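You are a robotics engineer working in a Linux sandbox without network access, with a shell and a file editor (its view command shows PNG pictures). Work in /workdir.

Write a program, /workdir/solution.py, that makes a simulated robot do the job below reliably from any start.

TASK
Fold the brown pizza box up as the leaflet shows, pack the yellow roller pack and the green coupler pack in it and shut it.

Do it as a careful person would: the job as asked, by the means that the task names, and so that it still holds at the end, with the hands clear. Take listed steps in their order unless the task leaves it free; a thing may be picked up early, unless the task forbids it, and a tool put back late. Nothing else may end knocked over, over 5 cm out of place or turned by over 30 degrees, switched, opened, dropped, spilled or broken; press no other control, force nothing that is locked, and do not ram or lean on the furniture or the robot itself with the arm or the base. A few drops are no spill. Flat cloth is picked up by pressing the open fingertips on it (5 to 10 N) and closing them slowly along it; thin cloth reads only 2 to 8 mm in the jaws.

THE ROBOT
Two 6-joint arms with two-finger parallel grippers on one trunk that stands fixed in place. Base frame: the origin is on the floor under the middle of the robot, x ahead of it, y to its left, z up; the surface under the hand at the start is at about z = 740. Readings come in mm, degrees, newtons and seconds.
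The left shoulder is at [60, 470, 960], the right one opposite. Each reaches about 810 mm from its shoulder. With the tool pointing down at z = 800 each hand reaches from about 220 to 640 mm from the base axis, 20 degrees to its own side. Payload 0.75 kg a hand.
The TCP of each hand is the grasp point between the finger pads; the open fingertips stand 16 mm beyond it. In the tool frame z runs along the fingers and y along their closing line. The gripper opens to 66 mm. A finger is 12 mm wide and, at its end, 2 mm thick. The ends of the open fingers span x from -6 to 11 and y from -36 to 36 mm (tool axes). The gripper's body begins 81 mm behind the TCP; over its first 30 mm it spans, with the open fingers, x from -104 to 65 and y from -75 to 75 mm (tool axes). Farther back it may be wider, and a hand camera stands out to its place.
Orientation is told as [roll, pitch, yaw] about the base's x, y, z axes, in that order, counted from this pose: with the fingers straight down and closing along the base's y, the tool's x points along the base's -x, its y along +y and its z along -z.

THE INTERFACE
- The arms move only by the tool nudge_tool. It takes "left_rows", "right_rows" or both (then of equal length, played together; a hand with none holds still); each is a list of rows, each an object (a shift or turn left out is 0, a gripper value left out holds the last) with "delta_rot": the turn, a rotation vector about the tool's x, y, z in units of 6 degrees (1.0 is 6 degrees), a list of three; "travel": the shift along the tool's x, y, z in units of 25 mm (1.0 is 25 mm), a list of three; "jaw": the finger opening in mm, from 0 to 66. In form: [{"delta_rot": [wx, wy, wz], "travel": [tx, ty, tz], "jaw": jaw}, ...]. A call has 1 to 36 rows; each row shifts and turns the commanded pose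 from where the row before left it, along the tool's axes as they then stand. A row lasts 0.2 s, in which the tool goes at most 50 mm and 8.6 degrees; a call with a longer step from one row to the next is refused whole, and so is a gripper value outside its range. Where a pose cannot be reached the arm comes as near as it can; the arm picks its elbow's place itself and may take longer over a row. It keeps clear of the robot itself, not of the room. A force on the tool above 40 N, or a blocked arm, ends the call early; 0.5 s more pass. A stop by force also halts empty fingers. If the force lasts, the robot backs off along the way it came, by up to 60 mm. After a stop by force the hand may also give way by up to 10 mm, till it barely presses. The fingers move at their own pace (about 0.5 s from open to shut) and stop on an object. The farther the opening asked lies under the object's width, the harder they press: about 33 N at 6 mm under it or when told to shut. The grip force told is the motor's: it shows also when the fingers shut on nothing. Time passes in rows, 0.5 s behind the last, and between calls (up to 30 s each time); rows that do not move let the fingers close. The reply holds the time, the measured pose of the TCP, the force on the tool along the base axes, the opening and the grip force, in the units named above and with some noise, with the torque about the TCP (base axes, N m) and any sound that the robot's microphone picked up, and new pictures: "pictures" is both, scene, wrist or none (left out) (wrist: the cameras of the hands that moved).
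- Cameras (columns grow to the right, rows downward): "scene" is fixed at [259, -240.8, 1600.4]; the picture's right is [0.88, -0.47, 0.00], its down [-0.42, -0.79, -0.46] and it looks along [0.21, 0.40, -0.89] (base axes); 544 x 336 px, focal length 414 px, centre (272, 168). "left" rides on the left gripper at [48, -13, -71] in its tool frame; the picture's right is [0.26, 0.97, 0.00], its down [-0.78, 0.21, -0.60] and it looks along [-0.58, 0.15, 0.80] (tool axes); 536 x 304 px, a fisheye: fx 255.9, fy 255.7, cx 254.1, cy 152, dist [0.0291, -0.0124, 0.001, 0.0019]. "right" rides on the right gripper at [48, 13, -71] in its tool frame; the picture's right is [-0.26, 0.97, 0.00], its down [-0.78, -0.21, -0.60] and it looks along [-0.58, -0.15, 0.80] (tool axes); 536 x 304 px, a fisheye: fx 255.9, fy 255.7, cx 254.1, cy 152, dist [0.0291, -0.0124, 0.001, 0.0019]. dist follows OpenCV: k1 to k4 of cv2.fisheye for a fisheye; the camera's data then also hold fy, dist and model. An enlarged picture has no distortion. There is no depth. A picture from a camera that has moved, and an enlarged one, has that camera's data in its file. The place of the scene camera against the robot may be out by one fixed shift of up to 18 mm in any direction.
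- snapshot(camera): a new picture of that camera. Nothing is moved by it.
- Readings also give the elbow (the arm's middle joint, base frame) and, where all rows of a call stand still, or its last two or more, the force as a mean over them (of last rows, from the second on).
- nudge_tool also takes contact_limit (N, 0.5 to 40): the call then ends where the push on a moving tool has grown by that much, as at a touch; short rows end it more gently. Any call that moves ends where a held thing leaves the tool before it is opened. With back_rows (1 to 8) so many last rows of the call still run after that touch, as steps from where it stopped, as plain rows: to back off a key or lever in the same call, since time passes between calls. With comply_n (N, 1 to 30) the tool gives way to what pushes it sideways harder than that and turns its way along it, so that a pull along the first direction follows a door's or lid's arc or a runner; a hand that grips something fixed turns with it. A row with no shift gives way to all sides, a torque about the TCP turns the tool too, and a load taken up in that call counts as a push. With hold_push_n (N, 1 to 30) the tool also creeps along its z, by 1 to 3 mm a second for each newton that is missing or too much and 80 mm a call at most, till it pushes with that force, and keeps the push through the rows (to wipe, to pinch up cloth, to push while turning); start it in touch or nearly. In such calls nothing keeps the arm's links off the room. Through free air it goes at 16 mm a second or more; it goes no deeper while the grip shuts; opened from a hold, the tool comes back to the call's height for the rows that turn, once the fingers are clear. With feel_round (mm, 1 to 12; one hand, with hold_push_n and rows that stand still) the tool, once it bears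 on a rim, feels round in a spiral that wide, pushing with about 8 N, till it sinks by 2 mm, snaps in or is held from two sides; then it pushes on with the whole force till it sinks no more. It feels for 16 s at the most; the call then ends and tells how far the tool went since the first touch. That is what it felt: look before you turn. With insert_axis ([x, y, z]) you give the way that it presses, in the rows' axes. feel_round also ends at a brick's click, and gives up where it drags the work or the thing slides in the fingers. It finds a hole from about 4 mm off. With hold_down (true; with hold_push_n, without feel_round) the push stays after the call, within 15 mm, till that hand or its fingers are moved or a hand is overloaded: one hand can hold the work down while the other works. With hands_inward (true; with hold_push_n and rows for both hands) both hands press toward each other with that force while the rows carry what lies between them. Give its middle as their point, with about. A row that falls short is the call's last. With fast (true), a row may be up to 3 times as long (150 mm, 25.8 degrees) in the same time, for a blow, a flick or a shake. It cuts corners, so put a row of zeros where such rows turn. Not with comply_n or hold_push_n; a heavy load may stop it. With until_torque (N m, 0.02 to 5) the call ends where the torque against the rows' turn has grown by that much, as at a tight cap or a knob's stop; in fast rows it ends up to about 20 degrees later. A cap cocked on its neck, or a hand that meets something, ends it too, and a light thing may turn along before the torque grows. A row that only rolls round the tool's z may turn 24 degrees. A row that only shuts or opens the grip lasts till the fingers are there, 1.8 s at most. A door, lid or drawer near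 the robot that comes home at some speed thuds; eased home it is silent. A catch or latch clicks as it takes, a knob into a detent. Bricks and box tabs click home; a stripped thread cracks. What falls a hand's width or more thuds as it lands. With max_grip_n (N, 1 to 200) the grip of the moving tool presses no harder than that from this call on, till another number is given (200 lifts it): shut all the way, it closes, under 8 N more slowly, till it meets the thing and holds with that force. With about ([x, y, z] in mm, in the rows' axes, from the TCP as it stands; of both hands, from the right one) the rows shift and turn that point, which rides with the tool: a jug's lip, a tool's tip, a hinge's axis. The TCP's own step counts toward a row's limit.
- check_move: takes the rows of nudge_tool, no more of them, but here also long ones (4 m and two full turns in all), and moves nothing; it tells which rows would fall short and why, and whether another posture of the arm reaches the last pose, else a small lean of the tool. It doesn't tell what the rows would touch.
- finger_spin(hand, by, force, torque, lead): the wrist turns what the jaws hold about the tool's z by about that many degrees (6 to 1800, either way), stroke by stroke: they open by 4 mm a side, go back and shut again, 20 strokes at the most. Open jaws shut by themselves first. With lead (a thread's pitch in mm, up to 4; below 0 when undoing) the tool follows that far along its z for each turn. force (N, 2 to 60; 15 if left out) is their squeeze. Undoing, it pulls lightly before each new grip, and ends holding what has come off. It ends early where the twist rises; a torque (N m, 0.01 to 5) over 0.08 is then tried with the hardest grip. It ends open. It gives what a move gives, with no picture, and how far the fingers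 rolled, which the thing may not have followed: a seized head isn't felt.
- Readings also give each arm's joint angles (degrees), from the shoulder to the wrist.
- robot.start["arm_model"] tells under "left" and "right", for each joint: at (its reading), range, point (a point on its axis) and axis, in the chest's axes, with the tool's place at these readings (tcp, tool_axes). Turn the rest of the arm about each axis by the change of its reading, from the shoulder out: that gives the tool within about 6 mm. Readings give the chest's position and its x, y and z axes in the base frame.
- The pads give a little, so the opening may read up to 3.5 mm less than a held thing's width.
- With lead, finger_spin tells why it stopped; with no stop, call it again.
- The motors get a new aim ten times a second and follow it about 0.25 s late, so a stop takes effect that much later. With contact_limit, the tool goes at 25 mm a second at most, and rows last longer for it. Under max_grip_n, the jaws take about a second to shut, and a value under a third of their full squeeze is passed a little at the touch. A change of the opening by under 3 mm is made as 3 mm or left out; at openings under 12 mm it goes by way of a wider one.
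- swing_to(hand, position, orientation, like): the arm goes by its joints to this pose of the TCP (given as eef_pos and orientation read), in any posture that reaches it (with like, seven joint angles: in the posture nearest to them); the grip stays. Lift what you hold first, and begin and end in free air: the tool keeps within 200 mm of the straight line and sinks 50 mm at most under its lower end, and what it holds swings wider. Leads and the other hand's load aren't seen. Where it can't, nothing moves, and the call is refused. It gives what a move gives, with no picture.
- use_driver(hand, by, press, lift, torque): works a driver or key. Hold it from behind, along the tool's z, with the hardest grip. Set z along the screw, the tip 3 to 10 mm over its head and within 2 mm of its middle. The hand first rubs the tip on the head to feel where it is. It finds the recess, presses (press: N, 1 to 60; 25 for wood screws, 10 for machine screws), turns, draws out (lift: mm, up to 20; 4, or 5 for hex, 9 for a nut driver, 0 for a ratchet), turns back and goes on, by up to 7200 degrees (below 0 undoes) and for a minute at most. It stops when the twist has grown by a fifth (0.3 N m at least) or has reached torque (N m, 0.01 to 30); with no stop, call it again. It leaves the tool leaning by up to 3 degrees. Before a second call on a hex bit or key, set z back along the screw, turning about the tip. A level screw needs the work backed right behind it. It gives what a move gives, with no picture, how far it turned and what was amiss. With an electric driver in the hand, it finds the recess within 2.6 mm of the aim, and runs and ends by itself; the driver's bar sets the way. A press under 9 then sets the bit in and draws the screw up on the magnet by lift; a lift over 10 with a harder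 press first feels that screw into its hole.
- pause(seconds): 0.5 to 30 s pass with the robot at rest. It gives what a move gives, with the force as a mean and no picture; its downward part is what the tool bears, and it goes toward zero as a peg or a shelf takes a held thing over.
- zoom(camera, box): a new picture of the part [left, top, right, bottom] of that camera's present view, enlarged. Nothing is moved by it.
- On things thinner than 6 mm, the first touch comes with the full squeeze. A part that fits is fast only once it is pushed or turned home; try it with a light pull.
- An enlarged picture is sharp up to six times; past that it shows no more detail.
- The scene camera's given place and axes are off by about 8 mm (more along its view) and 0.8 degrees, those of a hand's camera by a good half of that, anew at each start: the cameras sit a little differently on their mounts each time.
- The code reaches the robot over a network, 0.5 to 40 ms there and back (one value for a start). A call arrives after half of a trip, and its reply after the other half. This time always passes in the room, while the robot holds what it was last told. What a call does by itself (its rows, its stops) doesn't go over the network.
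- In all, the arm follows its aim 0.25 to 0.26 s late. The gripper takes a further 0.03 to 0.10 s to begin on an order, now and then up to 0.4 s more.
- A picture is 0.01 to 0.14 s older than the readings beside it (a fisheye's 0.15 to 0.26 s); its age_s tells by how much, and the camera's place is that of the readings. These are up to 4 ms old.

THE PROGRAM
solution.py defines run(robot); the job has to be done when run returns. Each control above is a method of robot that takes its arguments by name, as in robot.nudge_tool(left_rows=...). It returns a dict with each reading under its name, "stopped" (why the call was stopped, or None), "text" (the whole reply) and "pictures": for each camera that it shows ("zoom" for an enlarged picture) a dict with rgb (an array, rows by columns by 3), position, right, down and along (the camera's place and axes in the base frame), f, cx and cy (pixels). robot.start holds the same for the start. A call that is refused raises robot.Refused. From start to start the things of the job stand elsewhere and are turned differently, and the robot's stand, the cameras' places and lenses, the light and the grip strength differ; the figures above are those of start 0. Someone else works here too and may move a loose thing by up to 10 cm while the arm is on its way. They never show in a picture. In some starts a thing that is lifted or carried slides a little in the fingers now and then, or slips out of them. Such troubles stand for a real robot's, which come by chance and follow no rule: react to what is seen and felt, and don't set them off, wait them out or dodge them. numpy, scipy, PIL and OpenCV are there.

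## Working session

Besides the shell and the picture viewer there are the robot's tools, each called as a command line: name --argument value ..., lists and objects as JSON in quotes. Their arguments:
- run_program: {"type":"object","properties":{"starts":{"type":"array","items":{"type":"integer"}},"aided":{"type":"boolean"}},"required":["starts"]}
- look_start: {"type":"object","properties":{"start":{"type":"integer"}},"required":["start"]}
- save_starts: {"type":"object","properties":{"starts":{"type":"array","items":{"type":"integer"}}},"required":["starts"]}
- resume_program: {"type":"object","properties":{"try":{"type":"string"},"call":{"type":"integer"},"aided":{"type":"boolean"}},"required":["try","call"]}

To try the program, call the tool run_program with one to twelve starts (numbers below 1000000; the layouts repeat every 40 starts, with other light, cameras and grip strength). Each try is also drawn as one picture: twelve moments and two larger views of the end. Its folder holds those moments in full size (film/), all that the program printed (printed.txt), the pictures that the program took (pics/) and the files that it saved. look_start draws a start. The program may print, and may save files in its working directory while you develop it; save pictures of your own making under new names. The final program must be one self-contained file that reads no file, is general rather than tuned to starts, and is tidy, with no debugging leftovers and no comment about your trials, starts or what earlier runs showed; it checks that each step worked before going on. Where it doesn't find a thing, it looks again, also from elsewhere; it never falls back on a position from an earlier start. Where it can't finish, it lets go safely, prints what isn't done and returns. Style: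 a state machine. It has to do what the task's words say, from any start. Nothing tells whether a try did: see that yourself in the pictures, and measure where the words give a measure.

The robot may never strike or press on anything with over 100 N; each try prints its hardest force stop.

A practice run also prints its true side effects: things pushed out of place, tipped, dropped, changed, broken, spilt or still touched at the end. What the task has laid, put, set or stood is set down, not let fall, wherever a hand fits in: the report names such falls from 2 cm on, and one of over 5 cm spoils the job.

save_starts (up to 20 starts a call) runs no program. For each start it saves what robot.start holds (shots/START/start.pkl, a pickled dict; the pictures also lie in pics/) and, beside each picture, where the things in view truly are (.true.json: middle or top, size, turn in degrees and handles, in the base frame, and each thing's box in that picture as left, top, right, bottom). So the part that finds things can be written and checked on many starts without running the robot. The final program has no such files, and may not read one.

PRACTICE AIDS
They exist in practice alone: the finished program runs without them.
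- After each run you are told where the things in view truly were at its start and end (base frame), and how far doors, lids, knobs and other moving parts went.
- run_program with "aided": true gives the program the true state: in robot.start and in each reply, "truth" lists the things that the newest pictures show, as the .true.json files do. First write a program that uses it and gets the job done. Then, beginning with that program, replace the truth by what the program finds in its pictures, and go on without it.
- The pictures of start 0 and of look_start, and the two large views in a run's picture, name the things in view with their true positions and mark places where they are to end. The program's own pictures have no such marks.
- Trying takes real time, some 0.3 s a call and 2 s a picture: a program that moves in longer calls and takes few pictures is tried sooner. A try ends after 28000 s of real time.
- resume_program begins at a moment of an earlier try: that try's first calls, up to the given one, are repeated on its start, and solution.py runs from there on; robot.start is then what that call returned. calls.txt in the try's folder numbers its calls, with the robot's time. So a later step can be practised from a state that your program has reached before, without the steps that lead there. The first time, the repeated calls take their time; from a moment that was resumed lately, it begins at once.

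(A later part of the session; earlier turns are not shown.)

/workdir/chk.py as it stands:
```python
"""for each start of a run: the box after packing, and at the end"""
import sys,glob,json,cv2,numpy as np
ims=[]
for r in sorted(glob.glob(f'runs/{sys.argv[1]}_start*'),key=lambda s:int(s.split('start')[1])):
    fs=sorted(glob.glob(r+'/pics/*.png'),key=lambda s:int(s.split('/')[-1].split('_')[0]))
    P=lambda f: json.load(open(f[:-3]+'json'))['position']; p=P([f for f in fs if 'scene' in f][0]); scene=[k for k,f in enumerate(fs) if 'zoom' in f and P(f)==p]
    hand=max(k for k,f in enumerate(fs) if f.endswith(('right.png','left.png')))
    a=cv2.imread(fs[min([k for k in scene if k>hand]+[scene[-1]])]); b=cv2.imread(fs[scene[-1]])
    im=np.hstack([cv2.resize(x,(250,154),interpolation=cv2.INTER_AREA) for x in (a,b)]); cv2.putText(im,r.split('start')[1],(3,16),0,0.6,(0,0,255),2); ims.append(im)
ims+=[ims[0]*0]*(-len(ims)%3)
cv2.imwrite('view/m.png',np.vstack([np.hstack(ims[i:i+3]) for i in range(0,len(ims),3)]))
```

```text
truly, at the end (base frame, mm): brown pizza box middle [368.0, 23.0, 741.0], turned 0.0 degrees; yellow roller pack middle [334.0, 33.0, 751.0], turned -90.0 degrees; brown pizza box inside top [368.0, 25.0, 743.0], turned 0.0 degrees; green coupler pack middle [398.0, 30.0, 751.0], turned -91.0 degrees; small plywood board middle [351.0, -166.0, 744.0], turned -77.0 degrees; brown pizza box wall top middle [368.0, -55.0, 795.0], turned to 89.5 degrees (shut 90.0, open 0.0); cross coupler middle [545.0, -335.0, 753.0], turned -45.0 degrees; brown pizza box front wall middle [368.0, -59.0, 768.0], turned to 89.5 degrees (shut 90.0, open 0.0); brown pizza box inner wall middle [368.0, -52.0, 768.0], turned to 89.7 degrees (shut 90.0, open 0.0); brown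 pizza box lid flap middle [368.0, -47.0, 766.0], turned to 85.3 degrees (shut 90.0, open 0.0); teal gear motor middle [545.0, -436.0, 758.0], turned -90.0 degrees; brown pizza box lid middle [368.0, 30.0, 791.0], turned to 94.5 degrees (shut 90.0, open 0.0); nylon spacer middle [640.0, -330.0, 758.0], turned -90.0 degrees; nylon spacer middle [640.0, -360.0, 758.0], turned -90.0 degrees; brown pizza box left side middle [276.0, 23.0, 768.0], turned to 89.7 degrees (shut 90.0, open 0.0); brown pizza box left lid wing middle [283.0, 28.0, 771.0], turned to 95.2 degrees (shut 90.0, open 0.0)
truly, parts that move: brown pizza box back wall turns from 90 (shut) to 0 (open) degrees: -0 at the start, -0.7 to 90.5 on the way, 87.8 at the end; brown pizza box right side turns from 90 (shut) to 0 (open) degrees: 0 at the start, 0 to 159.5 on the way, 89.9 at the end; brown pizza box right back ear turns from 90 (shut) to 0 (open) degrees: 0 at the start, -73 to 153.7 on the way, 89.5 at the end; brown pizza box inner wall turns from 90 (shut) to 0 (open) degrees: -0 at the start, -0.7 to 100.8 on the way, 89.7 at the end; brown pizza box wall top turns from 90 (shut) to 0 (open) degrees: -0 at the start, -0 to 97.3 on the way, 89.5 at the end; brown pizza box left side turns from 90 (shut) to 0 (open) degrees: 0 at the start, 0 to 151.9 on the way, 89.7 at the end; brown pizza box left back ear turns from 90 (shut) to 0 (open) degrees: 0 at the start, -47.9 to 159.1 on the way, 89.5 at the end; brown pizza box front wall turns from 90 (shut) to 0 (open) degrees: -0 at the start, -0 to 90.7 on the way, 89.5 at the end
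The box is folded, packed and shut.

start 148: the program ran to its end; ended at 1574 s after 877 calls; force stops 0; side effects: none; picture: runs/114_start148/film.png
truly, at the start (base frame, mm): brown pizza box middle [364.0, 70.0, 741.0], turned -17.0 degrees; yellow roller pack middle [334.0, -247.0, 757.0], turned -94.0 degrees; brown pizza box inside top [364.0, 71.0, 743.0], turned -17.0 degrees; green coupler pack middle [444.0, -254.0, 757.0], turned -94.0 degrees; brown pizza box left side middle [251.0, 105.0, 741.0], turned to 0.0 degrees (shut 90.0, open 0.0); brown pizza box left front ear middle [219.0, 2.0, 741.0], turned to -0.0 degrees (shut 90.0, open 0.0); small plywood board middle [389.0, -251.0, 744.0], turned -94.0 degrees; brown pizza box front wall middle [332.0, -34.0, 741.0], turned to -0.0 degrees (shut 90.0, open 0.0); brown pizza box wall top middle [323.0, -62.0, 741.0], turned to -0.0 degrees (shut 90.0, open 0.0); brown pizza box inner wall middle [315.0, -90.0, 741.0], turned to -0.0 degrees (shut 90.0, open 0.0); brown pizza box left back ear middle [282.0, 207.0, 741.0], turned to 0.0 degrees (shut 90.0, open 0.0); brown pizza box back wall middle [395.0, 173.0, 741.0], turned to -0.0 degrees (shut 90.0, open 0.0); brown pizza box right side middle [477.0, 35.0, 741.0], turned to 0.0 degrees (shut 90.0, open 0.0); brown pizza box right front ear middle [445.0, -68.0, 741.0], turned to -0.0 degrees (shut 90.0, open 0.0); cross coupler middle [545.0, -435.0, 753.0], turned -45.0 degrees; brown pizza box right back ear middle [508.0, 138.0, 741.0], turned to 0.0 degrees (shut 90.0, open 0.0)
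truly, at the end (base frame, mm): brown pizza box middle [358.0, 21.0, 741.0], turned -1.0 degrees; small plywood board middle [389.0, -251.0, 744.0], turned -94.0 degrees; brown pizza box wall top middle [356.0, -57.0, 795.0], turned to 89.7 degrees (shut 90.0, open 0.0); brown pizza box front wall middle [356.0, -60.0, 768.0], turned to 89.5 degrees (shut 90.0, open 0.0); brown pizza box inner wall middle [356.0, -53.0, 768.0], turned to 89.6 degrees (shut 90.0, open 0.0); brown pizza box lid flap middle [357.0, -49.0, 766.0], turned to 85.1 degrees (shut 90.0, open 0.0); cross coupler middle [545.0, -435.0, 753.0], turned -45.0 degrees; brown pizza box lid middle [358.0, 29.0, 791.0], turned to 94.7 degrees (shut 90.0, open 0.0); brown pizza box right side middle [449.0, 20.0, 768.0], turned to 90.0 degrees (shut 90.0, open 0.0); brown pizza box right lid wing middle [445.0, 25.0, 771.0], turned to 89.6 degrees (shut 90.0, open 0.0); brown pizza box left side middle [266.0, 23.0, 768.0], turned to 89.7 degrees (shut 90.0, open 0.0); brown pizza box left lid wing middle [271.0, 27.0, 771.0], turned to 91.9 degrees (shut 90.0, open 0.0); box leaflet middle [667.0, -99.0, 873.0], turned -98.0 degrees; teal gear motor middle [545.0, -536.0, 758.0], turned -90.0 degrees; pin rack middle [640.0, -475.0, 747.0], turned -90.0 degrees
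truly, parts that move: brown pizza box left side turns from 90 (shut) to 0 (open) degrees: 0 at the start, 0 to 148.1 on the way, 89.7 at the end; brown pizza box left front ear turns from 90 (shut) to 0 (open) degrees: -0 at the start, -32.7 to 148.1 on the way, 89.6 at the end; brown pizza box front wall turns from 90 (shut) to 0 (open) degrees: -0 at the start, -0.4 to 90.6 on the way, 89.5 at the end; brown pizza box wall top turns from 90 (shut) to 0 (open) degrees: -0 at the start, -0.5 to 97.6 on the way, 89.7 at the end; brown pizza box inner wall turns from 90 (shut) to 0 (open) degrees: -0 at the start, -0 to 101.6 on the way, 89.6 at the end; brown pizza box left back ear turns from 90 (shut) to 0 (open) degrees: 0 at the start, -32.7 to 155 on the way, 89.5 at the end; brown pizza box back wall turns from 90 (shut) to 0 (open) degrees: -0 at the start, -1.3 to 90.5 on the way, 87.8 at the end; brown pizza box right side turns from 90 (shut) to 0 (open) degrees: 0 at the start, 0 to 159.4 on the way, 90 at the end
The box is folded, packed and shut.

start 150: the program ran to its end; ended at 1455 s after 864 calls; force stops 0; side effects: none; picture: runs/114_start150/film.png
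truly, at the start (base frame, mm): brown pizza box middle [354.0, 106.0, 741.0], turned 0.0 degrees; yellow roller pack middle [464.0, -158.0, 757.0], turned 89.0 degrees; brown pizza box inside top [354.0, 108.0, 743.0], turned 0.0 degrees; green coupler pack middle [354.0, -156.0, 757.0], turned 89.0 degrees; small plywood board middle [409.0, -157.0, 744.0], turned 89.0 degrees; brown pizza box inner wall middle [353.0, -61.0, 741.0], turned to -0.0 degrees (shut 90.0, open 0.0); brown pizza box wall top middle [354.0, -32.0, 741.0], turned to -0.0 degrees (shut 90.0, open 0.0); brown pizza box front wall middle [354.0, -2.0, 741.0], turned to -0.0 degrees (shut 90.0, open 0.0); brown pizza box left front ear middle [236.0, -1.0, 741.0], turned to -0.0 degrees (shut 90.0, open 0.0); brown pizza box left side middle [236.0, 107.0, 741.0], turned to 0.0 degrees (shut 90.0, open 0.0); brown pizza box back wall middle [355.0, 215.0, 741.0], turned to -0.0 degrees (shut 90.0, open 0.0); brown pizza box left back ear middle [237.0, 214.0, 741.0], turned to 0.0 degrees (shut 90.0, open 0.0); brown pizza box right side middle [472.0, 106.0, 741.0], turned to 0.0 degrees (shut 90.0, open 0.0); brown pizza box right front ear middle [472.0, -2.0, 741.0], turned to -0.0 degrees (shut 90.0, open 0.0); brown pizza box right back ear middle [473.0, 213.0, 741.0], turned to 0.0 degrees (shut 90.0, open 0.0); brown pizza box lid middle [355.0, 318.0, 741.0], turned to 0.0 degrees (shut 90.0, open 0.0)
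truly, at the end (base frame, mm): brown pizza box middle [340.0, 41.0, 741.0], turned -1.0 degrees; yellow roller pack middle [308.0, 50.0, 751.0], turned 89.0 degrees; brown pizza box inside top [340.0, 43.0, 743.0], turned -1.0 degrees; green coupler pack middle [370.0, 48.0, 751.0], turned 89.0 degrees; brown pizza box back wall middle [341.0, 124.0, 768.0], turned to 87.8 degrees (shut 90.0, open 0.0); brown pizza box right back ear middle [404.0, 119.0, 768.0], turned to 89.5 degrees (shut 90.0, open 0.0); brown pizza box lid middle [340.0, 48.0, 791.0], turned to 94.7 degrees (shut 90.0, open 0.0); small plywood board middle [409.0, -157.0, 744.0], turned 89.0 degrees; brown pizza box left back ear middle [279.0, 120.0, 768.0], turned to 89.5 degrees (shut 90.0, open 0.0); brown pizza box right lid wing middle [427.0, 44.0, 771.0], turned to 90.2 degrees (shut 90.0, open 0.0); brown pizza box right side middle [432.0, 40.0, 768.0], turned to 90.0 degrees (shut 90.0, open 0.0); brown pizza box wall top middle [339.0, -38.0, 795.0], turned to 89.9 degrees (shut 90.0, open 0.0); brown pizza box left lid wing middle [255.0, 47.0, 771.0], turned to 94.5 degrees (shut 90.0, open 0.0); brown pizza box left side middle [249.0, 42.0, 768.0], turned to 89.7 degrees (shut 90.0, open 0.0); cross coupler middle [545.0, -385.0, 753.0], turned -45.0 degrees; brown pizza box front wall middle [339.0, -41.0, 768.0], turned to 89.5 degrees (shut 90.0, open 0.0)
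truly, parts that move: brown pizza box inner wall turns from 90 (shut) to 0 (open) degrees: -0 at the start, -0.1 to 101.1 on the way, 89.3 at the end; brown pizza box wall top turns from 90 (shut) to 0 (open) degrees: -0 at the start, -0 to 97.4 on the way, 89.9 at the end; brown pizza box front wall turns from 90 (shut) to 0 (open) degrees: -0 at the start, -0 to 90.6 on the way, 89.5 at the end; brown pizza box left front ear turns from 90 (shut) to 0 (open) degrees: -0 at the start, -37.9 to 148.2 on the way, 89.6 at the end; brown pizza box left side turns from 90 (shut) to 0 (open) degrees: 0 at the start, 0 to 149.4 on the way, 89.7 at the end; brown pizza box back wall turns from 90 (shut) to 0 (open) degrees: -0 at the start, -0.6 to 90.5 on the way, 87.8 at the end; brown pizza box left back ear turns from 90 (shut) to 0 (open) degrees: 0 at the start, -37.8 to 159.4 on the way, 89.5 at the end; brown pizza box right side turns from 90 (shut) to 0 (open) degrees: 0 at the start, 0 to 159.8 on the way, 90 at the end
The box is folded, packed and shut.

start 151: the program ran to its end; ended at 1517 s after 869 calls; force stops 0; side effects: none; picture: runs/114_start151/film.png
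truly, at the start (base frame, mm): brown pizza box middle [364.0, 147.0, 741.0], turned -19.0 degrees; yellow roller pack middle [323.0, -171.0, 757.0], turned -76.0 degrees; brown pizza box inside top [365.0, 149.0, 743.0], turned -19.0 degrees; green coupler pack middle [430.0, -145.0, 757.0], turned -76.0 degrees; brown pizza box back wall middle [400.0, 249.0, 741.0], turned to -0.0 degrees (shut 90.0, open 0.0); brown pizza box left side middle [253.0, 187.0, 741.0], turned to 0.0 degrees (shut 90.0, open 0.0); brown pizza box right side middle [476.0, 108.0, 741.0], turned to 0.0 degrees (shut 90.0, open 0.0); brown pizza box left back ear middle [289.0, 288.0, 741.0], turned to 0.0 degrees (shut 90.0, open 0.0); brown pizza box right back ear middle [511.0, 210.0, 741.0], turned to 0.0 degrees (shut 90.0, open 0.0); brown pizza box front wall middle [328.0, 45.0, 741.0], turned to -0.0 degrees (shut 90.0, open 0.0); brown pizza box lid middle [434.0, 347.0, 741.0], turned to 0.0 degrees (shut 90.0, open 0.0); brown pizza box wall top middle [319.0, 17.0, 741.0], turned to -0.0 degrees (shut 90.0, open 0.0); brown pizza box left front ear middle [217.0, 85.0, 741.0], turned to -0.0 degrees (shut 90.0, open 0.0); brown pizza box right front ear middle [440.0, 7.0, 741.0], turned to -0.0 degrees (shut 90.0, open 0.0); brown pizza box left lid wing middle [334.0, 385.0, 741.0], turned to 0.0 degrees (shut 90.0, open 0.0); brown pizza box inner wall middle [309.0, -11.0, 741.0], turned to -0.0 degrees (shut 90.0, open 0.0)
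truly, at the end (base frame, mm): brown pizza box middle [354.0, 21.0, 741.0], turned -1.0 degrees; small plywood board middle [377.0, -158.0, 744.0], turned -76.0 degrees; brown pizza box wall top middle [352.0, -57.0, 795.0], turned to 89.9 degrees (shut 90.0, open 0.0); cross coupler middle [545.0, -335.0, 753.0], turned -45.0 degrees; brown pizza box front wall middle [352.0, -61.0, 768.0], turned to 89.5 degrees (shut 90.0, open 0.0); brown pizza box inner wall middle [352.0, -53.0, 768.0], turned to 89.3 degrees (shut 90.0, open 0.0); brown pizza box lid flap middle [352.0, -49.0, 766.0], turned to 85.3 degrees (shut 90.0, open 0.0); teal gear motor middle [545.0, -436.0, 758.0], turned -90.0 degrees; brown pizza box lid middle [354.0, 28.0, 791.0], turned to 94.5 degrees (shut 90.0, open 0.0); nylon spacer middle [640.0, -330.0, 758.0], turned -90.0 degrees; nylon spacer middle [640.0, -360.0, 758.0], turned -90.0 degrees; brown pizza box right side middle [445.0, 20.0, 768.0], turned to 90.1 degrees (shut 90.0, open 0.0); brown pizza box right lid wing middle [440.0, 24.0, 771.0], turned to 91.4 degrees (shut 90.0, open 0.0); brown pizza box left side middle [262.0, 23.0, 768.0], turned to 89.6 degrees (shut 90.0, open 0.0); brown pizza box left lid wing middle [268.0, 27.0, 771.0], turned to 93.8 degrees (shut 90.0, open 0.0); pin rack middle [640.0, -375.0, 747.0], turned -90.0 degrees
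truly, parts that move: brown pizza box back wall turns from 90 (shut) to 0 (open) degrees: -0 at the start, -0.9 to 90.5 on the way, 87.8 at the end; brown pizza box left side turns from 90 (shut) to 0 (open) degrees: 0 at the start, 0 to 152.8 on the way, 89.6 at the end; brown pizza box right side turns from 90 (shut) to 0 (open) degrees: 0 at the start, 0 to 159.9 on the way, 90.1 at the end; brown pizza box left back ear turns from 90 (shut) to 0 (open) degrees: 0 at the start, -51 to 159.7 on the way, 89.5 at the end; brown pizza box right back ear turns from 90 (shut) to 0 (open) degrees: 0 at the start, -74.5 to 157.3 on the way, 89.5 at the end; brown pizza box front wall turns from 90 (shut) to 0 (open) degrees: -0 at the start, -0.1 to 90.6 on the way, 89.5 at the end; brown pizza box lid turns from 90 (shut) to 0 (open) degrees: 0 at the start, -0.1 to 94.5 on the way, 94.5 at the end; brown pizza box wall top turns from 90 (shut) to 0 (open) degrees: -0 at the start, -0.2 to 97.5 on the way, 89.9 at the end
The box is folded, packed and shut.

start 152: the program ran to its end; ended at 1498 s after 845 calls; force stops 0; side effects: none; picture: runs/114_start152/film.png
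truly, at the start (base frame, mm): brown pizza box middle [416.0, 113.0, 741.0], turned 10.0 degrees; yellow roller pack middle [380.0, -188.0, 757.0], turned -103.0 degrees; brown pizza box inside top [416.0, 114.0, 743.0], turned 10.0 degrees; green coupler pack middle [487.0, -214.0, 757.0], turned -103.0 degrees; brown pizza box left side middle [300.0, 91.0, 741.0], turned to 0.0 degrees (shut 90.0, open 0.0); brown pizza box left back ear middle [280.0, 197.0, 741.0], turned to 0.0 degrees (shut 90.0, open 0.0); small plywood board middle [434.0, -201.0, 744.0], turned -103.0 degrees; brown pizza box back wall middle [396.0, 219.0, 741.0], turned to -0.0 degrees (shut 90.0, open 0.0); brown pizza box left front ear middle [319.0, -14.0, 741.0], turned to -0.0 degrees (shut 90.0, open 0.0); brown pizza box front wall middle [435.0, 6.0, 741.0], turned to -0.0 degrees (shut 90.0, open 0.0); brown pizza box inner wall middle [446.0, -52.0, 741.0], turned to -0.0 degrees (shut 90.0, open 0.0); brown pizza box wall top middle [441.0, -23.0, 741.0], turned to -0.0 degrees (shut 90.0, open 0.0); brown pizza box left lid wing middle [272.0, 304.0, 741.0], turned to 0.0 degrees (shut 90.0, open 0.0); brown pizza box right side middle [532.0, 134.0, 741.0], turned to 0.0 degrees (shut 90.0, open 0.0); brown pizza box lid middle [378.0, 320.0, 741.0], turned to 0.0 degrees (shut 90.0, open 0.0); brown pizza box right back ear middle [513.0, 240.0, 741.0], turned to 0.0 degrees (shut 90.0, open 0.0)
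truly, at the end (base frame, mm): brown pizza box middle [352.0, 26.0, 741.0], turned 0.0 degrees; small plywood board middle [434.0, -201.0, 744.0], turned -103.0 degrees; brown pizza box wall top middle [352.0, -52.0, 795.0], turned to 90.2 degrees (shut 90.0, open 0.0); brown pizza box front wall middle [352.0, -56.0, 768.0], turned to 89.5 degrees (shut 90.0, open 0.0); brown pizza box inner wall middle [352.0, -48.0, 768.0], turned to 89.0 degrees (shut 90.0, open 0.0); brown pizza box lid flap middle [352.0, -44.0, 766.0], turned to 85.1 degrees (shut 90.0, open 0.0); cross coupler middle [595.0, -385.0, 753.0], turned -45.0 degrees; brown pizza box lid middle [352.0, 33.0, 791.0], turned to 94.7 degrees (shut 90.0, open 0.0); brown pizza box right side middle [444.0, 27.0, 768.0], turned to 89.8 degrees (shut 90.0, open 0.0); brown pizza box right lid wing middle [439.0, 31.0, 771.0], turned to 91.7 degrees (shut 90.0, open 0.0); brown pizza box left side middle [261.0, 26.0, 768.0], turned to 90.0 degrees (shut 90.0, open 0.0); brown pizza box left lid wing middle [266.0, 30.0, 771.0], turned to 93.6 degrees (shut 90.0, open 0.0); teal gear motor middle [595.0, -486.0, 758.0], turned -90.0 degrees; pin rack middle [690.0, -425.0, 747.0], turned -90.0 degrees
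truly, parts that move: brown pizza box left side turns from 90 (shut) to 0 (open) degrees: 0 at the start, 0 to 157.1 on the way, 90 at the end; brown pizza box left back ear turns from 90 (shut) to 0 (open) degrees: 0 at the start, -65.7 to 156.5 on the way, 89.5 at the end; brown pizza box back wall turns from 90 (shut) to 0 (open) degrees: -0 at the start, -1.3 to 90.5 on the way, 87.8 at the end; brown pizza box left front ear turns from 90 (shut) to 0 (open) degrees: -0 at the start, -65.8 to 148 on the way, 89.6 at the end; brown pizza box front wall turns from 90 (shut) to 0 (open) degrees: -0 at the start, -0.1 to 90.6 on the way, 89.5 at the end; brown pizza box inner wall turns from 90 (shut) to 0 (open) degrees: -0 at the start, -0.1 to 100.2 on the way, 89 at the end; brown pizza box wall top turns from 90 (shut) to 0 (open) degrees: -0 at the start, -0.2 to 97.3 on the way, 90.2 at the end; brown pizza box left lid wing turns from 90 (shut) to 0 (open) degrees: 0 at the start, 0 to 161.3 on the way, 93.6 at the end
The box is folded, packed and shut.

start 154: the program ran to its end; ended at 1508 s after 898 calls; force stops 0; side effects: none; picture: runs/114_start154/film.png
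truly, at the start (base frame, mm): brown pizza box middle [411.0, 91.0, 741.0], turned 10.0 degrees; yellow roller pack middle [309.0, -282.0, 757.0], turned -89.0 degrees; brown pizza box inside top [410.0, 93.0, 743.0], turned 10.0 degrees; green coupler pack middle [419.0, -280.0, 757.0], turned -89.0 degrees; small plywood board middle [364.0, -281.0, 744.0], turned -89.0 degrees; brown pizza box left side middle [294.0, 70.0, 741.0], turned to 0.0 degrees (shut 90.0, open 0.0); brown pizza box left front ear middle [314.0, -36.0, 741.0], turned to -0.0 degrees (shut 90.0, open 0.0); brown pizza box left back ear middle [276.0, 176.0, 741.0], turned to 0.0 degrees (shut 90.0, open 0.0); brown pizza box front wall middle [430.0, -15.0, 741.0], turned to -0.0 degrees (shut 90.0, open 0.0); brown pizza box back wall middle [392.0, 198.0, 741.0], turned to -0.0 degrees (shut 90.0, open 0.0); brown pizza box inner wall middle [440.0, -74.0, 741.0], turned to -0.0 degrees (shut 90.0, open 0.0); brown pizza box wall top middle [435.0, -45.0, 741.0], turned to -0.0 degrees (shut 90.0, open 0.0); brown pizza box right side middle [527.0, 112.0, 741.0], turned to 0.0 degrees (shut 90.0, open 0.0); brown pizza box right front ear middle [546.0, 6.0, 741.0], turned to -0.0 degrees (shut 90.0, open 0.0); brown pizza box left lid wing middle [267.0, 283.0, 741.0], turned to 0.0 degrees (shut 90.0, open 0.0); brown pizza box right back ear middle [508.0, 218.0, 741.0], turned to 0.0 degrees (shut 90.0, open 0.0)
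truly, at the end (base frame, mm): brown pizza box middle [312.0, 44.0, 741.0], turned 0.0 degrees; small plywood board middle [364.0, -281.0, 744.0], turned -89.0 degrees; cross coupler middle [545.0, -435.0, 753.0], turned -45.0 degrees; brown pizza box wall top middle [312.0, -34.0, 795.0], turned to 89.7 degrees (shut 90.0, open 0.0); teal gear motor middle [545.0, -536.0, 758.0], turned -90.0 degrees; brown pizza box front wall middle [312.0, -37.0, 768.0], turned to 89.5 degrees (shut 90.0, open 0.0); brown pizza box lid flap middle [312.0, -26.0, 766.0], turned to 85.1 degrees (shut 90.0, open 0.0); pin rack middle [640.0, -475.0, 747.0], turned -90.0 degrees; roller post middle [715.0, -408.0, 760.0], turned -90.0 degrees; brown pizza box lid middle [311.0, 51.0, 791.0], turned to 94.7 degrees (shut 90.0, open 0.0); brown pizza box right side middle [403.0, 45.0, 768.0], turned to 89.9 degrees (shut 90.0, open 0.0); brown pizza box right lid wing middle [398.0, 50.0, 771.0], turned to 91.5 degrees (shut 90.0, open 0.0)
truly, parts that move: brown pizza box left side turns from 90 (shut) to 0 (open) degrees: 0 at the start, 0 to 156.5 on the way, 89.9 at the end; brown pizza box left front ear turns from 90 (shut) to 0 (open) degrees: -0 at the start, -63.4 to 148.4 on the way, 89.6 at the end; brown pizza box left back ear turns from 90 (shut) to 0 (open) degrees: 0 at the start, -63.3 to 159.6 on the way, 89.5 at the end; brown pizza box front wall turns from 90 (shut) to 0 (open) degrees: -0 at the start, -0 to 90.6 on the way, 89.5 at the end; brown pizza box back wall turns from 90 (shut) to 0 (open) degrees: -0 at the start, -1.6 to 90.5 on the way, 87.8 at the end; brown pizza box inner wall turns from 90 (shut) to 0 (open) degrees: -0 at the start, -0 to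 110.6 on the way, 89.5 at the end; brown pizza box wall top turns from 90 (shut) to 0 (open) degrees: -0 at the start, -0 to 97.4 on the way, 89.7 at the end; brown pizza box right side turns from 90 (shut) to 0 (open) degrees: 0 at the start, 0 to 158.6 on the way, 89.9 at the end
The box is folded, packed and shut.

start 156: the program ran to its end; ended at 1981 s after 1154 calls; force stops 0; side effects: none; picture: runs/114_start156/film.png
truly, at the start (base frame, mm): brown pizza box middle [352.0, 66.0, 742.0], turned -12.0 degrees; yellow roller pack middle [347.0, -352.0, 757.0], turned 16.0 degrees; brown pizza box inside top [352.0, 67.0, 743.0], turned -12.0 degrees; green coupler pack middle [317.0, -246.0, 757.0], turned 16.0 degrees; brown pizza box front wall middle [330.0, -41.0, 742.0], turned to -0.0 degrees (shut 90.0, open 0.0); brown pizza box wall top middle [324.0, -70.0, 742.0], turned to 0.0 degrees (shut 90.0, open 0.0); brown pizza box right side middle [468.0, 42.0, 742.0], turned to -0.0 degrees (shut 90.0, open 0.0); brown pizza box left side middle [236.0, 89.0, 742.0], turned to 0.0 degrees (shut 90.0, open 0.0); brown pizza box back wall middle [374.0, 172.0, 742.0], turned to 0.2 degrees (shut 90.0, open 0.0); brown pizza box right front ear middle [446.0, -63.0, 742.0], turned to -0.0 degrees (shut 90.0, open 0.0); brown pizza box inner wall middle [319.0, -99.0, 742.0], turned to 0.0 degrees (shut 90.0, open 0.0); small plywood board middle [332.0, -299.0, 744.0], turned 16.0 degrees; brown pizza box left front ear middle [215.0, -16.0, 742.0], turned to 0.0 degrees (shut 90.0, open 0.0); brown pizza box right back ear middle [489.0, 147.0, 742.0], turned to -0.0 degrees (shut 90.0, open 0.0); brown pizza box left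 back ear middle [258.0, 195.0, 742.0], turned to -0.0 degrees (shut 90.0, open 0.0); cross coupler middle [495.0, -435.0, 753.0], turned -45.0 degrees
truly, at the end (base frame, mm): brown pizza box middle [355.0, 23.0, 741.0], turned 0.0 degrees; small plywood board middle [332.0, -299.0, 744.0], turned 16.0 degrees; cross coupler middle [495.0, -435.0, 753.0], turned -45.0 degrees; brown pizza box wall top middle [355.0, -56.0, 795.0], turned to 90.1 degrees (shut 90.0, open 0.0); brown pizza box front wall middle [355.0, -59.0, 768.0], turned to 89.5 degrees (shut 90.0, open 0.0); teal gear motor middle [495.0, -536.0, 758.0], turned -90.0 degrees; brown pizza box lid flap middle [355.0, -47.0, 766.0], turned to 85.1 degrees (shut 90.0, open 0.0); nylon spacer middle [590.0, -430.0, 758.0], turned -90.0 degrees; nylon spacer middle [590.0, -460.0, 758.0], turned -90.0 degrees; brass thumb nut middle [590.0, -490.0, 754.0], turned -90.0 degrees; pin rack middle [590.0, -475.0, 747.0], turned -90.0 degrees; brass thumb nut middle [590.0, -520.0, 754.0], turned -90.0 degrees; brown pizza box lid middle [355.0, 30.0, 791.0], turned to 94.7 degrees (shut 90.0, open 0.0); roller post middle [665.0, -408.0, 760.0], turned -90.0 degrees; brown pizza box left side middle [264.0, 23.0, 768.0], turned to 89.7 degrees (shut 90.0, open 0.0); brown pizza box left lid wing middle [269.0, 28.0, 771.0], turned to 90.9 degrees (shut 90.0, open 0.0)
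truly, parts that move: brown pizza box front wall turns from 90 (shut) to 0 (open) degrees: -0 at the start, -0.1 to 90.6 on the way, 89.5 at the end; brown pizza box wall top turns from 90 (shut) to 0 (open) degrees: 0 at the start, 0 to 97.4 on the way, 90.1 at the end; brown pizza box right side turns from 90 (shut) to 0 (open) degrees: -0 at the start, -0 to 158.9 on the way, 90 at the end; brown pizza box left side turns from 90 (shut) to 0 (open) degrees: 0 at the start, 0 to 149.8 on the way, 89.7 at the end; brown pizza box back wall turns from 90 (shut) to 0 (open) degrees: 0.2 at the start, -1.4 to 90.5 on the way, 87.8 at the end; brown pizza box right front ear turns from 90 (shut) to 0 (open) degrees: -0 at the start, -71.1 to 147.7 on the way, 89.6 at the end; brown pizza box inner wall turns from 90 (shut) to 0 (open) degrees: 0 at the start, 0 to 109.3 on the way, 89.1 at the end; brown pizza box left front ear turns from 90 (shut) to 0 (open) degrees: 0 at the start, -39.8 to 147.6 on the way, 89.6 at the end
The box is folded, packed and shut.
```

```bash
cd /workdir; python3 chk.py 114; ls runs | grep -E "start(16|56|96)$"; cat runs/09[45]_start56/printed.txt; grep -n -i "stop" runs/114_start136/calls.txt | head -5 | cut -c1-200; head -3 runs/114_start136/calls.txt | cut -c1-200
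```

```text
079_start16
080_start16
081_start16
083_start16
084_start16
085_start16
087_start16
089_start16
090_start16
095_start56
The box is folded, packed and shut.
1 5.9 s nudge_tool
2 6.7 s swing_to
3 11.6 s nudge_tool
```

View /workdir/view/m.png

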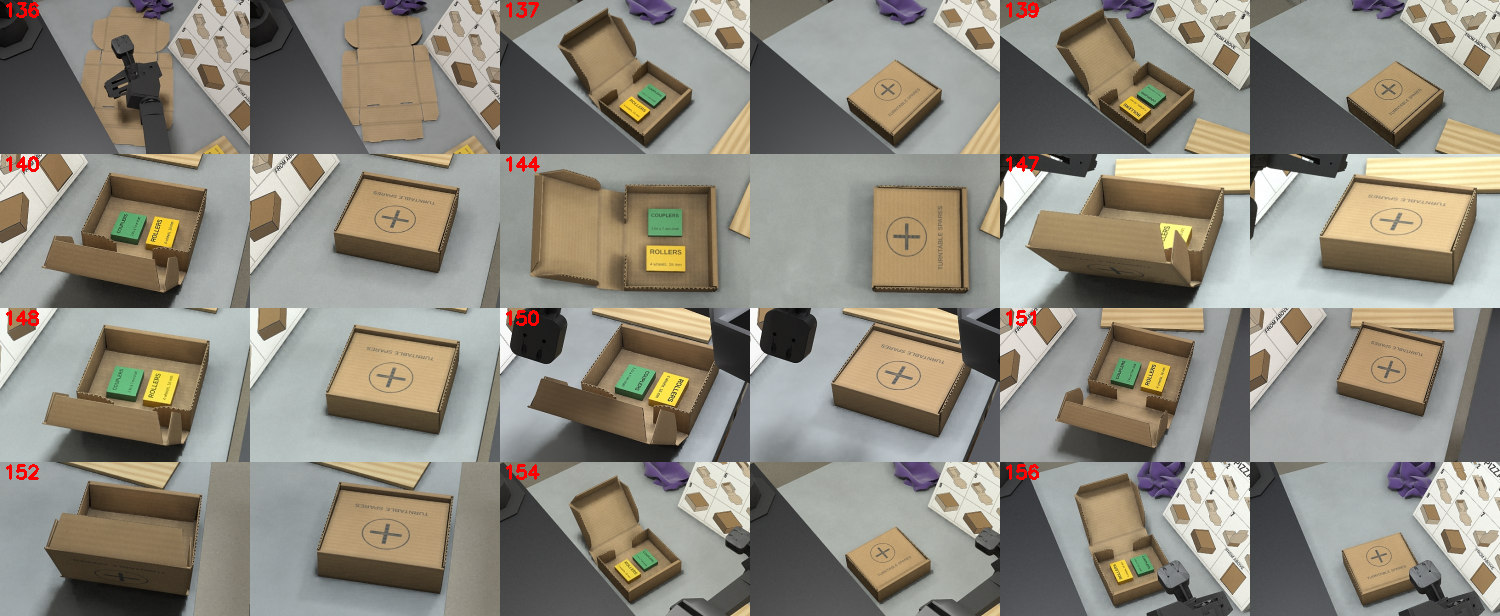

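View /workdir/runs/114_start136/film.png

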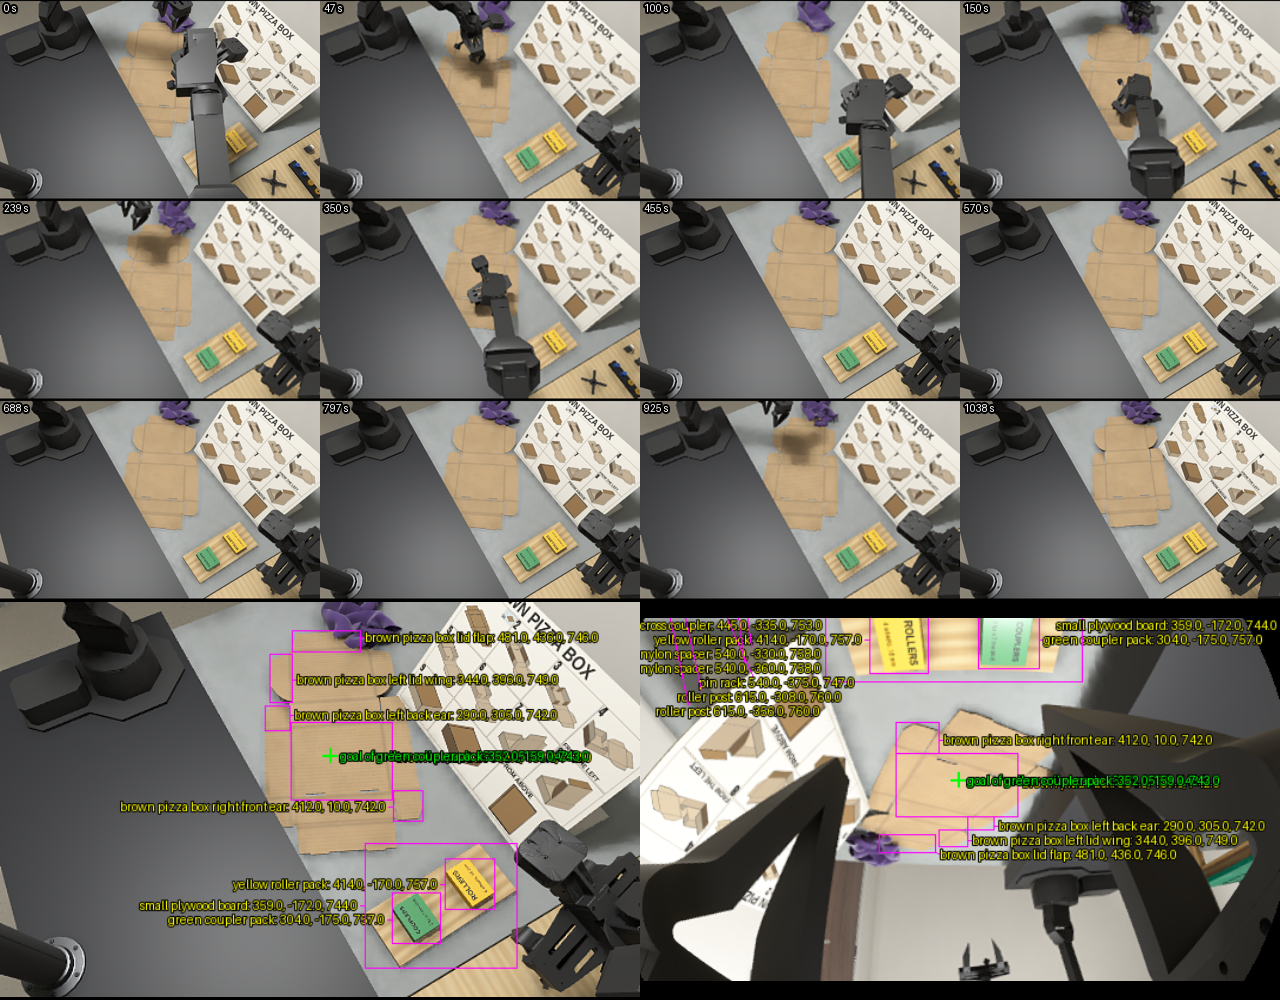

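```bash
cd /workdir; cat stub.py; grep -n "def go" -A22 lab.py | cut -c1-200; grep -n "prepared" -A6 lab.py | cut -c1-220; grep -n "def touch_down" -A42 src/b_arm.py; cp stub.py solution.py; python3 mont.py view/m2.png 1 0.8 $(ls runs/114_start152/pics/*.png | grep -E "(right|left)\.png" | sort -t/ -k4 -n | tail -1)
```

```text
import sys; sys.path.insert(0,'/workdir')
from lab import *
def run(robot): go(robot,verbose=False,override=False)
136:def go(robot,run=None,n=None,**opt):
137-    OPT.update(opt)
138-    def body():
139-        job=restore(robot,run,n) if run else Job(Spy(robot))
140-        try: job.run()
141-        except Stop: log('stopped')
142-        pickle.dump(REC,open('rec.pkl','wb'))
143-        log('END',job.link.robot.n,job.link.robot.angles(),'t',round(job.link.robot.time),round(time.time()-job.link.robot.t0))
144-    guard(body)
145-def which(robot,cands):
146-    for run,n in cands:
147-        t=float([l for l in open(f'/workdir/runs/{run}/calls.txt') if l.startswith(f'{n} ')][0].split()[1])
148-        if abs(t-robot.start['time'])<6: return run+'/',n
149-    raise KeyError(robot.start['time'])
150-def START():
151-    import re
152-    return int(re.search(r'start(\d+)',os.getcwd())[1])
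153-JOB=[None]; _init=M.Job.run
154-def _run(s): JOB[0]=s; _init(s)
155-M.Job.run=_run
156-def trace(side,names,pics=True,when=lambda arm: True):
157-    """log after each call of one arm"""
158-    inner=M.Link.send
93:    elif tag=='prepared':
94:        log('prepared',job.box.place,'err',job.box.place-spy.box().place if aided else '',a[0],a[1]); pickle.dump((job.box.values,[slim(v) for s in a[2].values() for _,v in s]),open(f'survey{spy.n:03d}.pkl','wb'))
95-    elif tag=='look':
96-        views,outcome,creases,reach=a; n0=spy.n-3; before=BEFORE[0]; fit=''
97-        for k in creases if aided else ():
98-            if k not in spy.T or spy.T[k]['seen']<=n0:
99-                b=spy.box().folded({c:job.box[c] for c in creases}); job.sight.close_up('scene',b.outlines()[list(PANELS).index(k)],4)
100-        tb=spy.box() if aided else None
229:    def touch_down(self, pose, push, at=0.0):
230-        """Put tip(at) down on the table in a pose; returns the shift from that pose to where it meets the table."""
231-        self.move(shift(z=10) @ pose, mm=20)
232-        self.settle()
233-        self.move([pose] * 3, mm=4, push=np.outer((0, 0.5, 1), -push * Z), at=at, rest=1)
234-        level = shift(z=np.clip(-self.lag(at)[2], -3, 5))
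235-        self.aim = self.inverse(level @ pose)
236-        return level
237-
238-    def bear_down(self, push, aside):
239-        """Press on what the fingertips touch, aiming a little aside; the joints wind up the way of the load."""
240-        self.aim = self.inverse(shift(*aside) @ self.goal())
241-        self.drag = np.tanh(self.leverage(self.aim)[:, 2] * -push / STIFFNESS / 0.1)
242-        self.move([self.goal()] * 2, push=-push * Z)
243-
244-    def raised(self, q, height):
245-        """The joints with the tool lifted to a height over the table, drawn in where the arm is too short."""
246-        pose = self.forward(q)
247-        if pose[2, 3] >= TABLE + height:
248-            return q
249-        pose[2, 3] = TABLE + height
250-        while not self.inverse(pose)[2] > 24:
251-            pose[:2, 3] += 3 * unit(self.shoulder[:2] - pose[:2, 3])
252-        return self.inverse(pose)
253-
254-    def route(self, start, end, height):
255-        """Joint angles for each row of a way up to a height, across by the joints and down."""
256-        up, over = self.raised(start, height), self.raised(end, height)
257-        path = []
258-        for a, b, floor in ((start, up, 0), (up, over, height), (over, end, 0)):
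259-            first, last = self.forward(a), self.forward(b)
260-            count = int(np.ceil(max(abs(b - a).max() / 7.5, np.linalg.norm((last - first)[:3, 3]) / 30) - 1e-3))
261-            for share in np.arange(1, count + 1) / max(count, 1):
262-                path.append(self.raised(a + share * (b - a), floor) if floor else self.inverse(blend(first, last, share)))
263-        return path or [end]
264-
265-    def travel(self, path, jaw=OPEN):
266-        self.trim = 0.5 * self.trim
267-        self.follow([(q, jaw) for q in path], rest=1)
268-
269-    def go(self, pose, height):
270-        self.travel(self.route(self.aim, self.inverse(pose), height))
271-
```

View /workdir/view/m2.png

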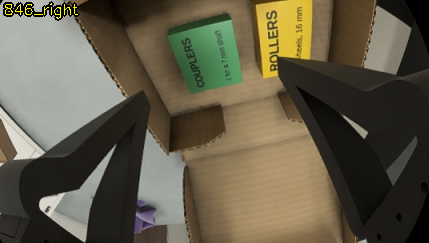

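run_program --starts '[136]' --aided true

```text
start 136: the program ran to its end; ended at 1019 s after 643 calls; force stops 2, the hardest at 40 N; side effects: none; picture: runs/115_start136/film.png
truly, at the start (base frame, mm): brown pizza box middle [275.0, 159.0, 742.0], turned -33.0 degrees; yellow roller pack middle [414.0, -170.0, 757.0], turned 92.0 degrees; brown pizza box inside top [276.0, 160.0, 743.0], turned -33.0 degrees; green coupler pack middle [304.0, -175.0, 757.0], turned 92.0 degrees; brown pizza box back wall middle [334.0, 249.0, 742.0], turned to 0.1 degrees (shut 90.0, open 0.0); brown pizza box right back ear middle [432.0, 184.0, 742.0], turned to 0.0 degrees (shut 90.0, open 0.0); brown pizza box right side middle [374.0, 94.0, 742.0], turned to -0.0 degrees (shut 90.0, open 0.0); brown pizza box lid middle [391.0, 335.0, 743.0], turned to 0.8 degrees (shut 90.0, open 0.0); brown pizza box right lid wing middle [482.0, 279.0, 743.0], turned to -0.0 degrees (shut 90.0, open 0.0); brown pizza box right front ear middle [314.0, 4.0, 742.0], turned to 0.0 degrees (shut 90.0, open 0.0); small plywood board middle [359.0, -172.0, 744.0], turned 92.0 degrees; brown pizza box left back ear middle [235.0, 313.0, 741.0], turned to 0.0 degrees (shut 90.0, open 0.0); brown pizza box inner wall middle [183.0, 19.0, 742.0], turned to 0.0 degrees (shut 90.0, open 0.0); brown pizza box wall top middle [199.0, 43.0, 742.0], turned to 0.0 degrees (shut 90.0, open 0.0); brown pizza box left side middle [176.0, 224.0, 742.0], turned to -0.0 degrees (shut 90.0, open 0.0); brown pizza box front wall middle [215.0, 68.0, 742.0], turned to -0.0 degrees (shut 90.0, open 0.0)
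truly, at the end (base frame, mm): brown pizza box middle [360.0, 206.0, 742.0], turned -33.0 degrees; yellow roller pack middle [414.0, -170.0, 757.0], turned 92.0 degrees; brown pizza box inside top [361.0, 207.0, 743.0], turned -33.0 degrees; green coupler pack middle [304.0, -175.0, 757.0], turned 92.0 degrees; cross coupler middle [445.0, -335.0, 753.0], turned -45.0 degrees; small plywood board middle [359.0, -172.0, 744.0], turned 92.0 degrees; teal gear motor middle [445.0, -436.0, 758.0], turned -90.0 degrees; nylon spacer middle [540.0, -330.0, 758.0], turned -90.0 degrees; nylon spacer middle [540.0, -360.0, 758.0], turned -90.0 degrees; brown pizza box left lid wing middle [388.0, 444.0, 751.0], turned to 0.4 degrees (shut 90.0, open 0.0); brass thumb nut middle [540.0, -390.0, 754.0], turned -90.0 degrees; pin rack middle [540.0, -375.0, 747.0], turned -90.0 degrees; brass thumb nut middle [540.0, -420.0, 754.0], turned -90.0 degrees; roller post middle [615.0, -308.0, 760.0], turned -90.0 degrees; brown pizza box left back ear middle [320.0, 361.0, 742.0], turned to 0.1 degrees (shut 90.0, open 0.0); roller post middle [615.0, -356.0, 760.0], turned -90.0 degrees
truly, parts that move: brown pizza box back wall turns from 90 (shut) to 0 (open) degrees: 0.1 at the start, -0.5 to 7.3 on the way, 2.7 at the end; brown pizza box right back ear turns from 90 (shut) to 0 (open) degrees: 0 at the start, -4 to 10.8 on the way, 1 at the end; brown pizza box right side turns from 90 (shut) to 0 (open) degrees: -0 at the start, -0.1 to 0.9 on the way, -0 at the end; brown pizza box lid turns from 90 (shut) to 0 (open) degrees: 0.8 at the start, -0.6 to 2.9 on the way, 1.8 at the end; brown pizza box right lid wing turns from 90 (shut) to 0 (open) degrees: -0 at the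 start, -0 to 0.7 on the way, 0.7 at the end; brown pizza box right front ear turns from 90 (shut) to 0 (open) degrees: 0 at the start, 0 to 4.4 on the way, 1.2 at the end; brown pizza box left back ear turns from 90 (shut) to 0 (open) degrees: 0 at the start, 0 to 0.1 on the way, 0.1 at the end; brown pizza box inner wall turns from 90 (shut) to 0 (open) degrees: 0 at the start, -0.1 to 0 on the way, -0.1 at the end
While finding the blank: stopped in row 2 (right hand): the force on the tool passed its limit at 40 N (the readings are from after the stop); the commanded pose is now the measured one
While finding the blank: stopped in row 1 (right hand): the force on the tool passed its limit at 40 N (the readings are from after the stop); the commanded pose is now the measured one
While finding the blank: stopped in row 2 (left hand): the arm was blocked; the commanded pose is now the measured one
While finding the blank: the pictures of the blank do not agree
While finding the blank: the pictures of the blank do not agree
While finding the blank: the pictures of the blank do not agree
While finding the blank: the pictures of the blank do not agree
Not done: finding the blank, raising the side walls and their ears, rolling the front wall over, folding the lid's wings and flap, packing the packs, shutting the lid
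```

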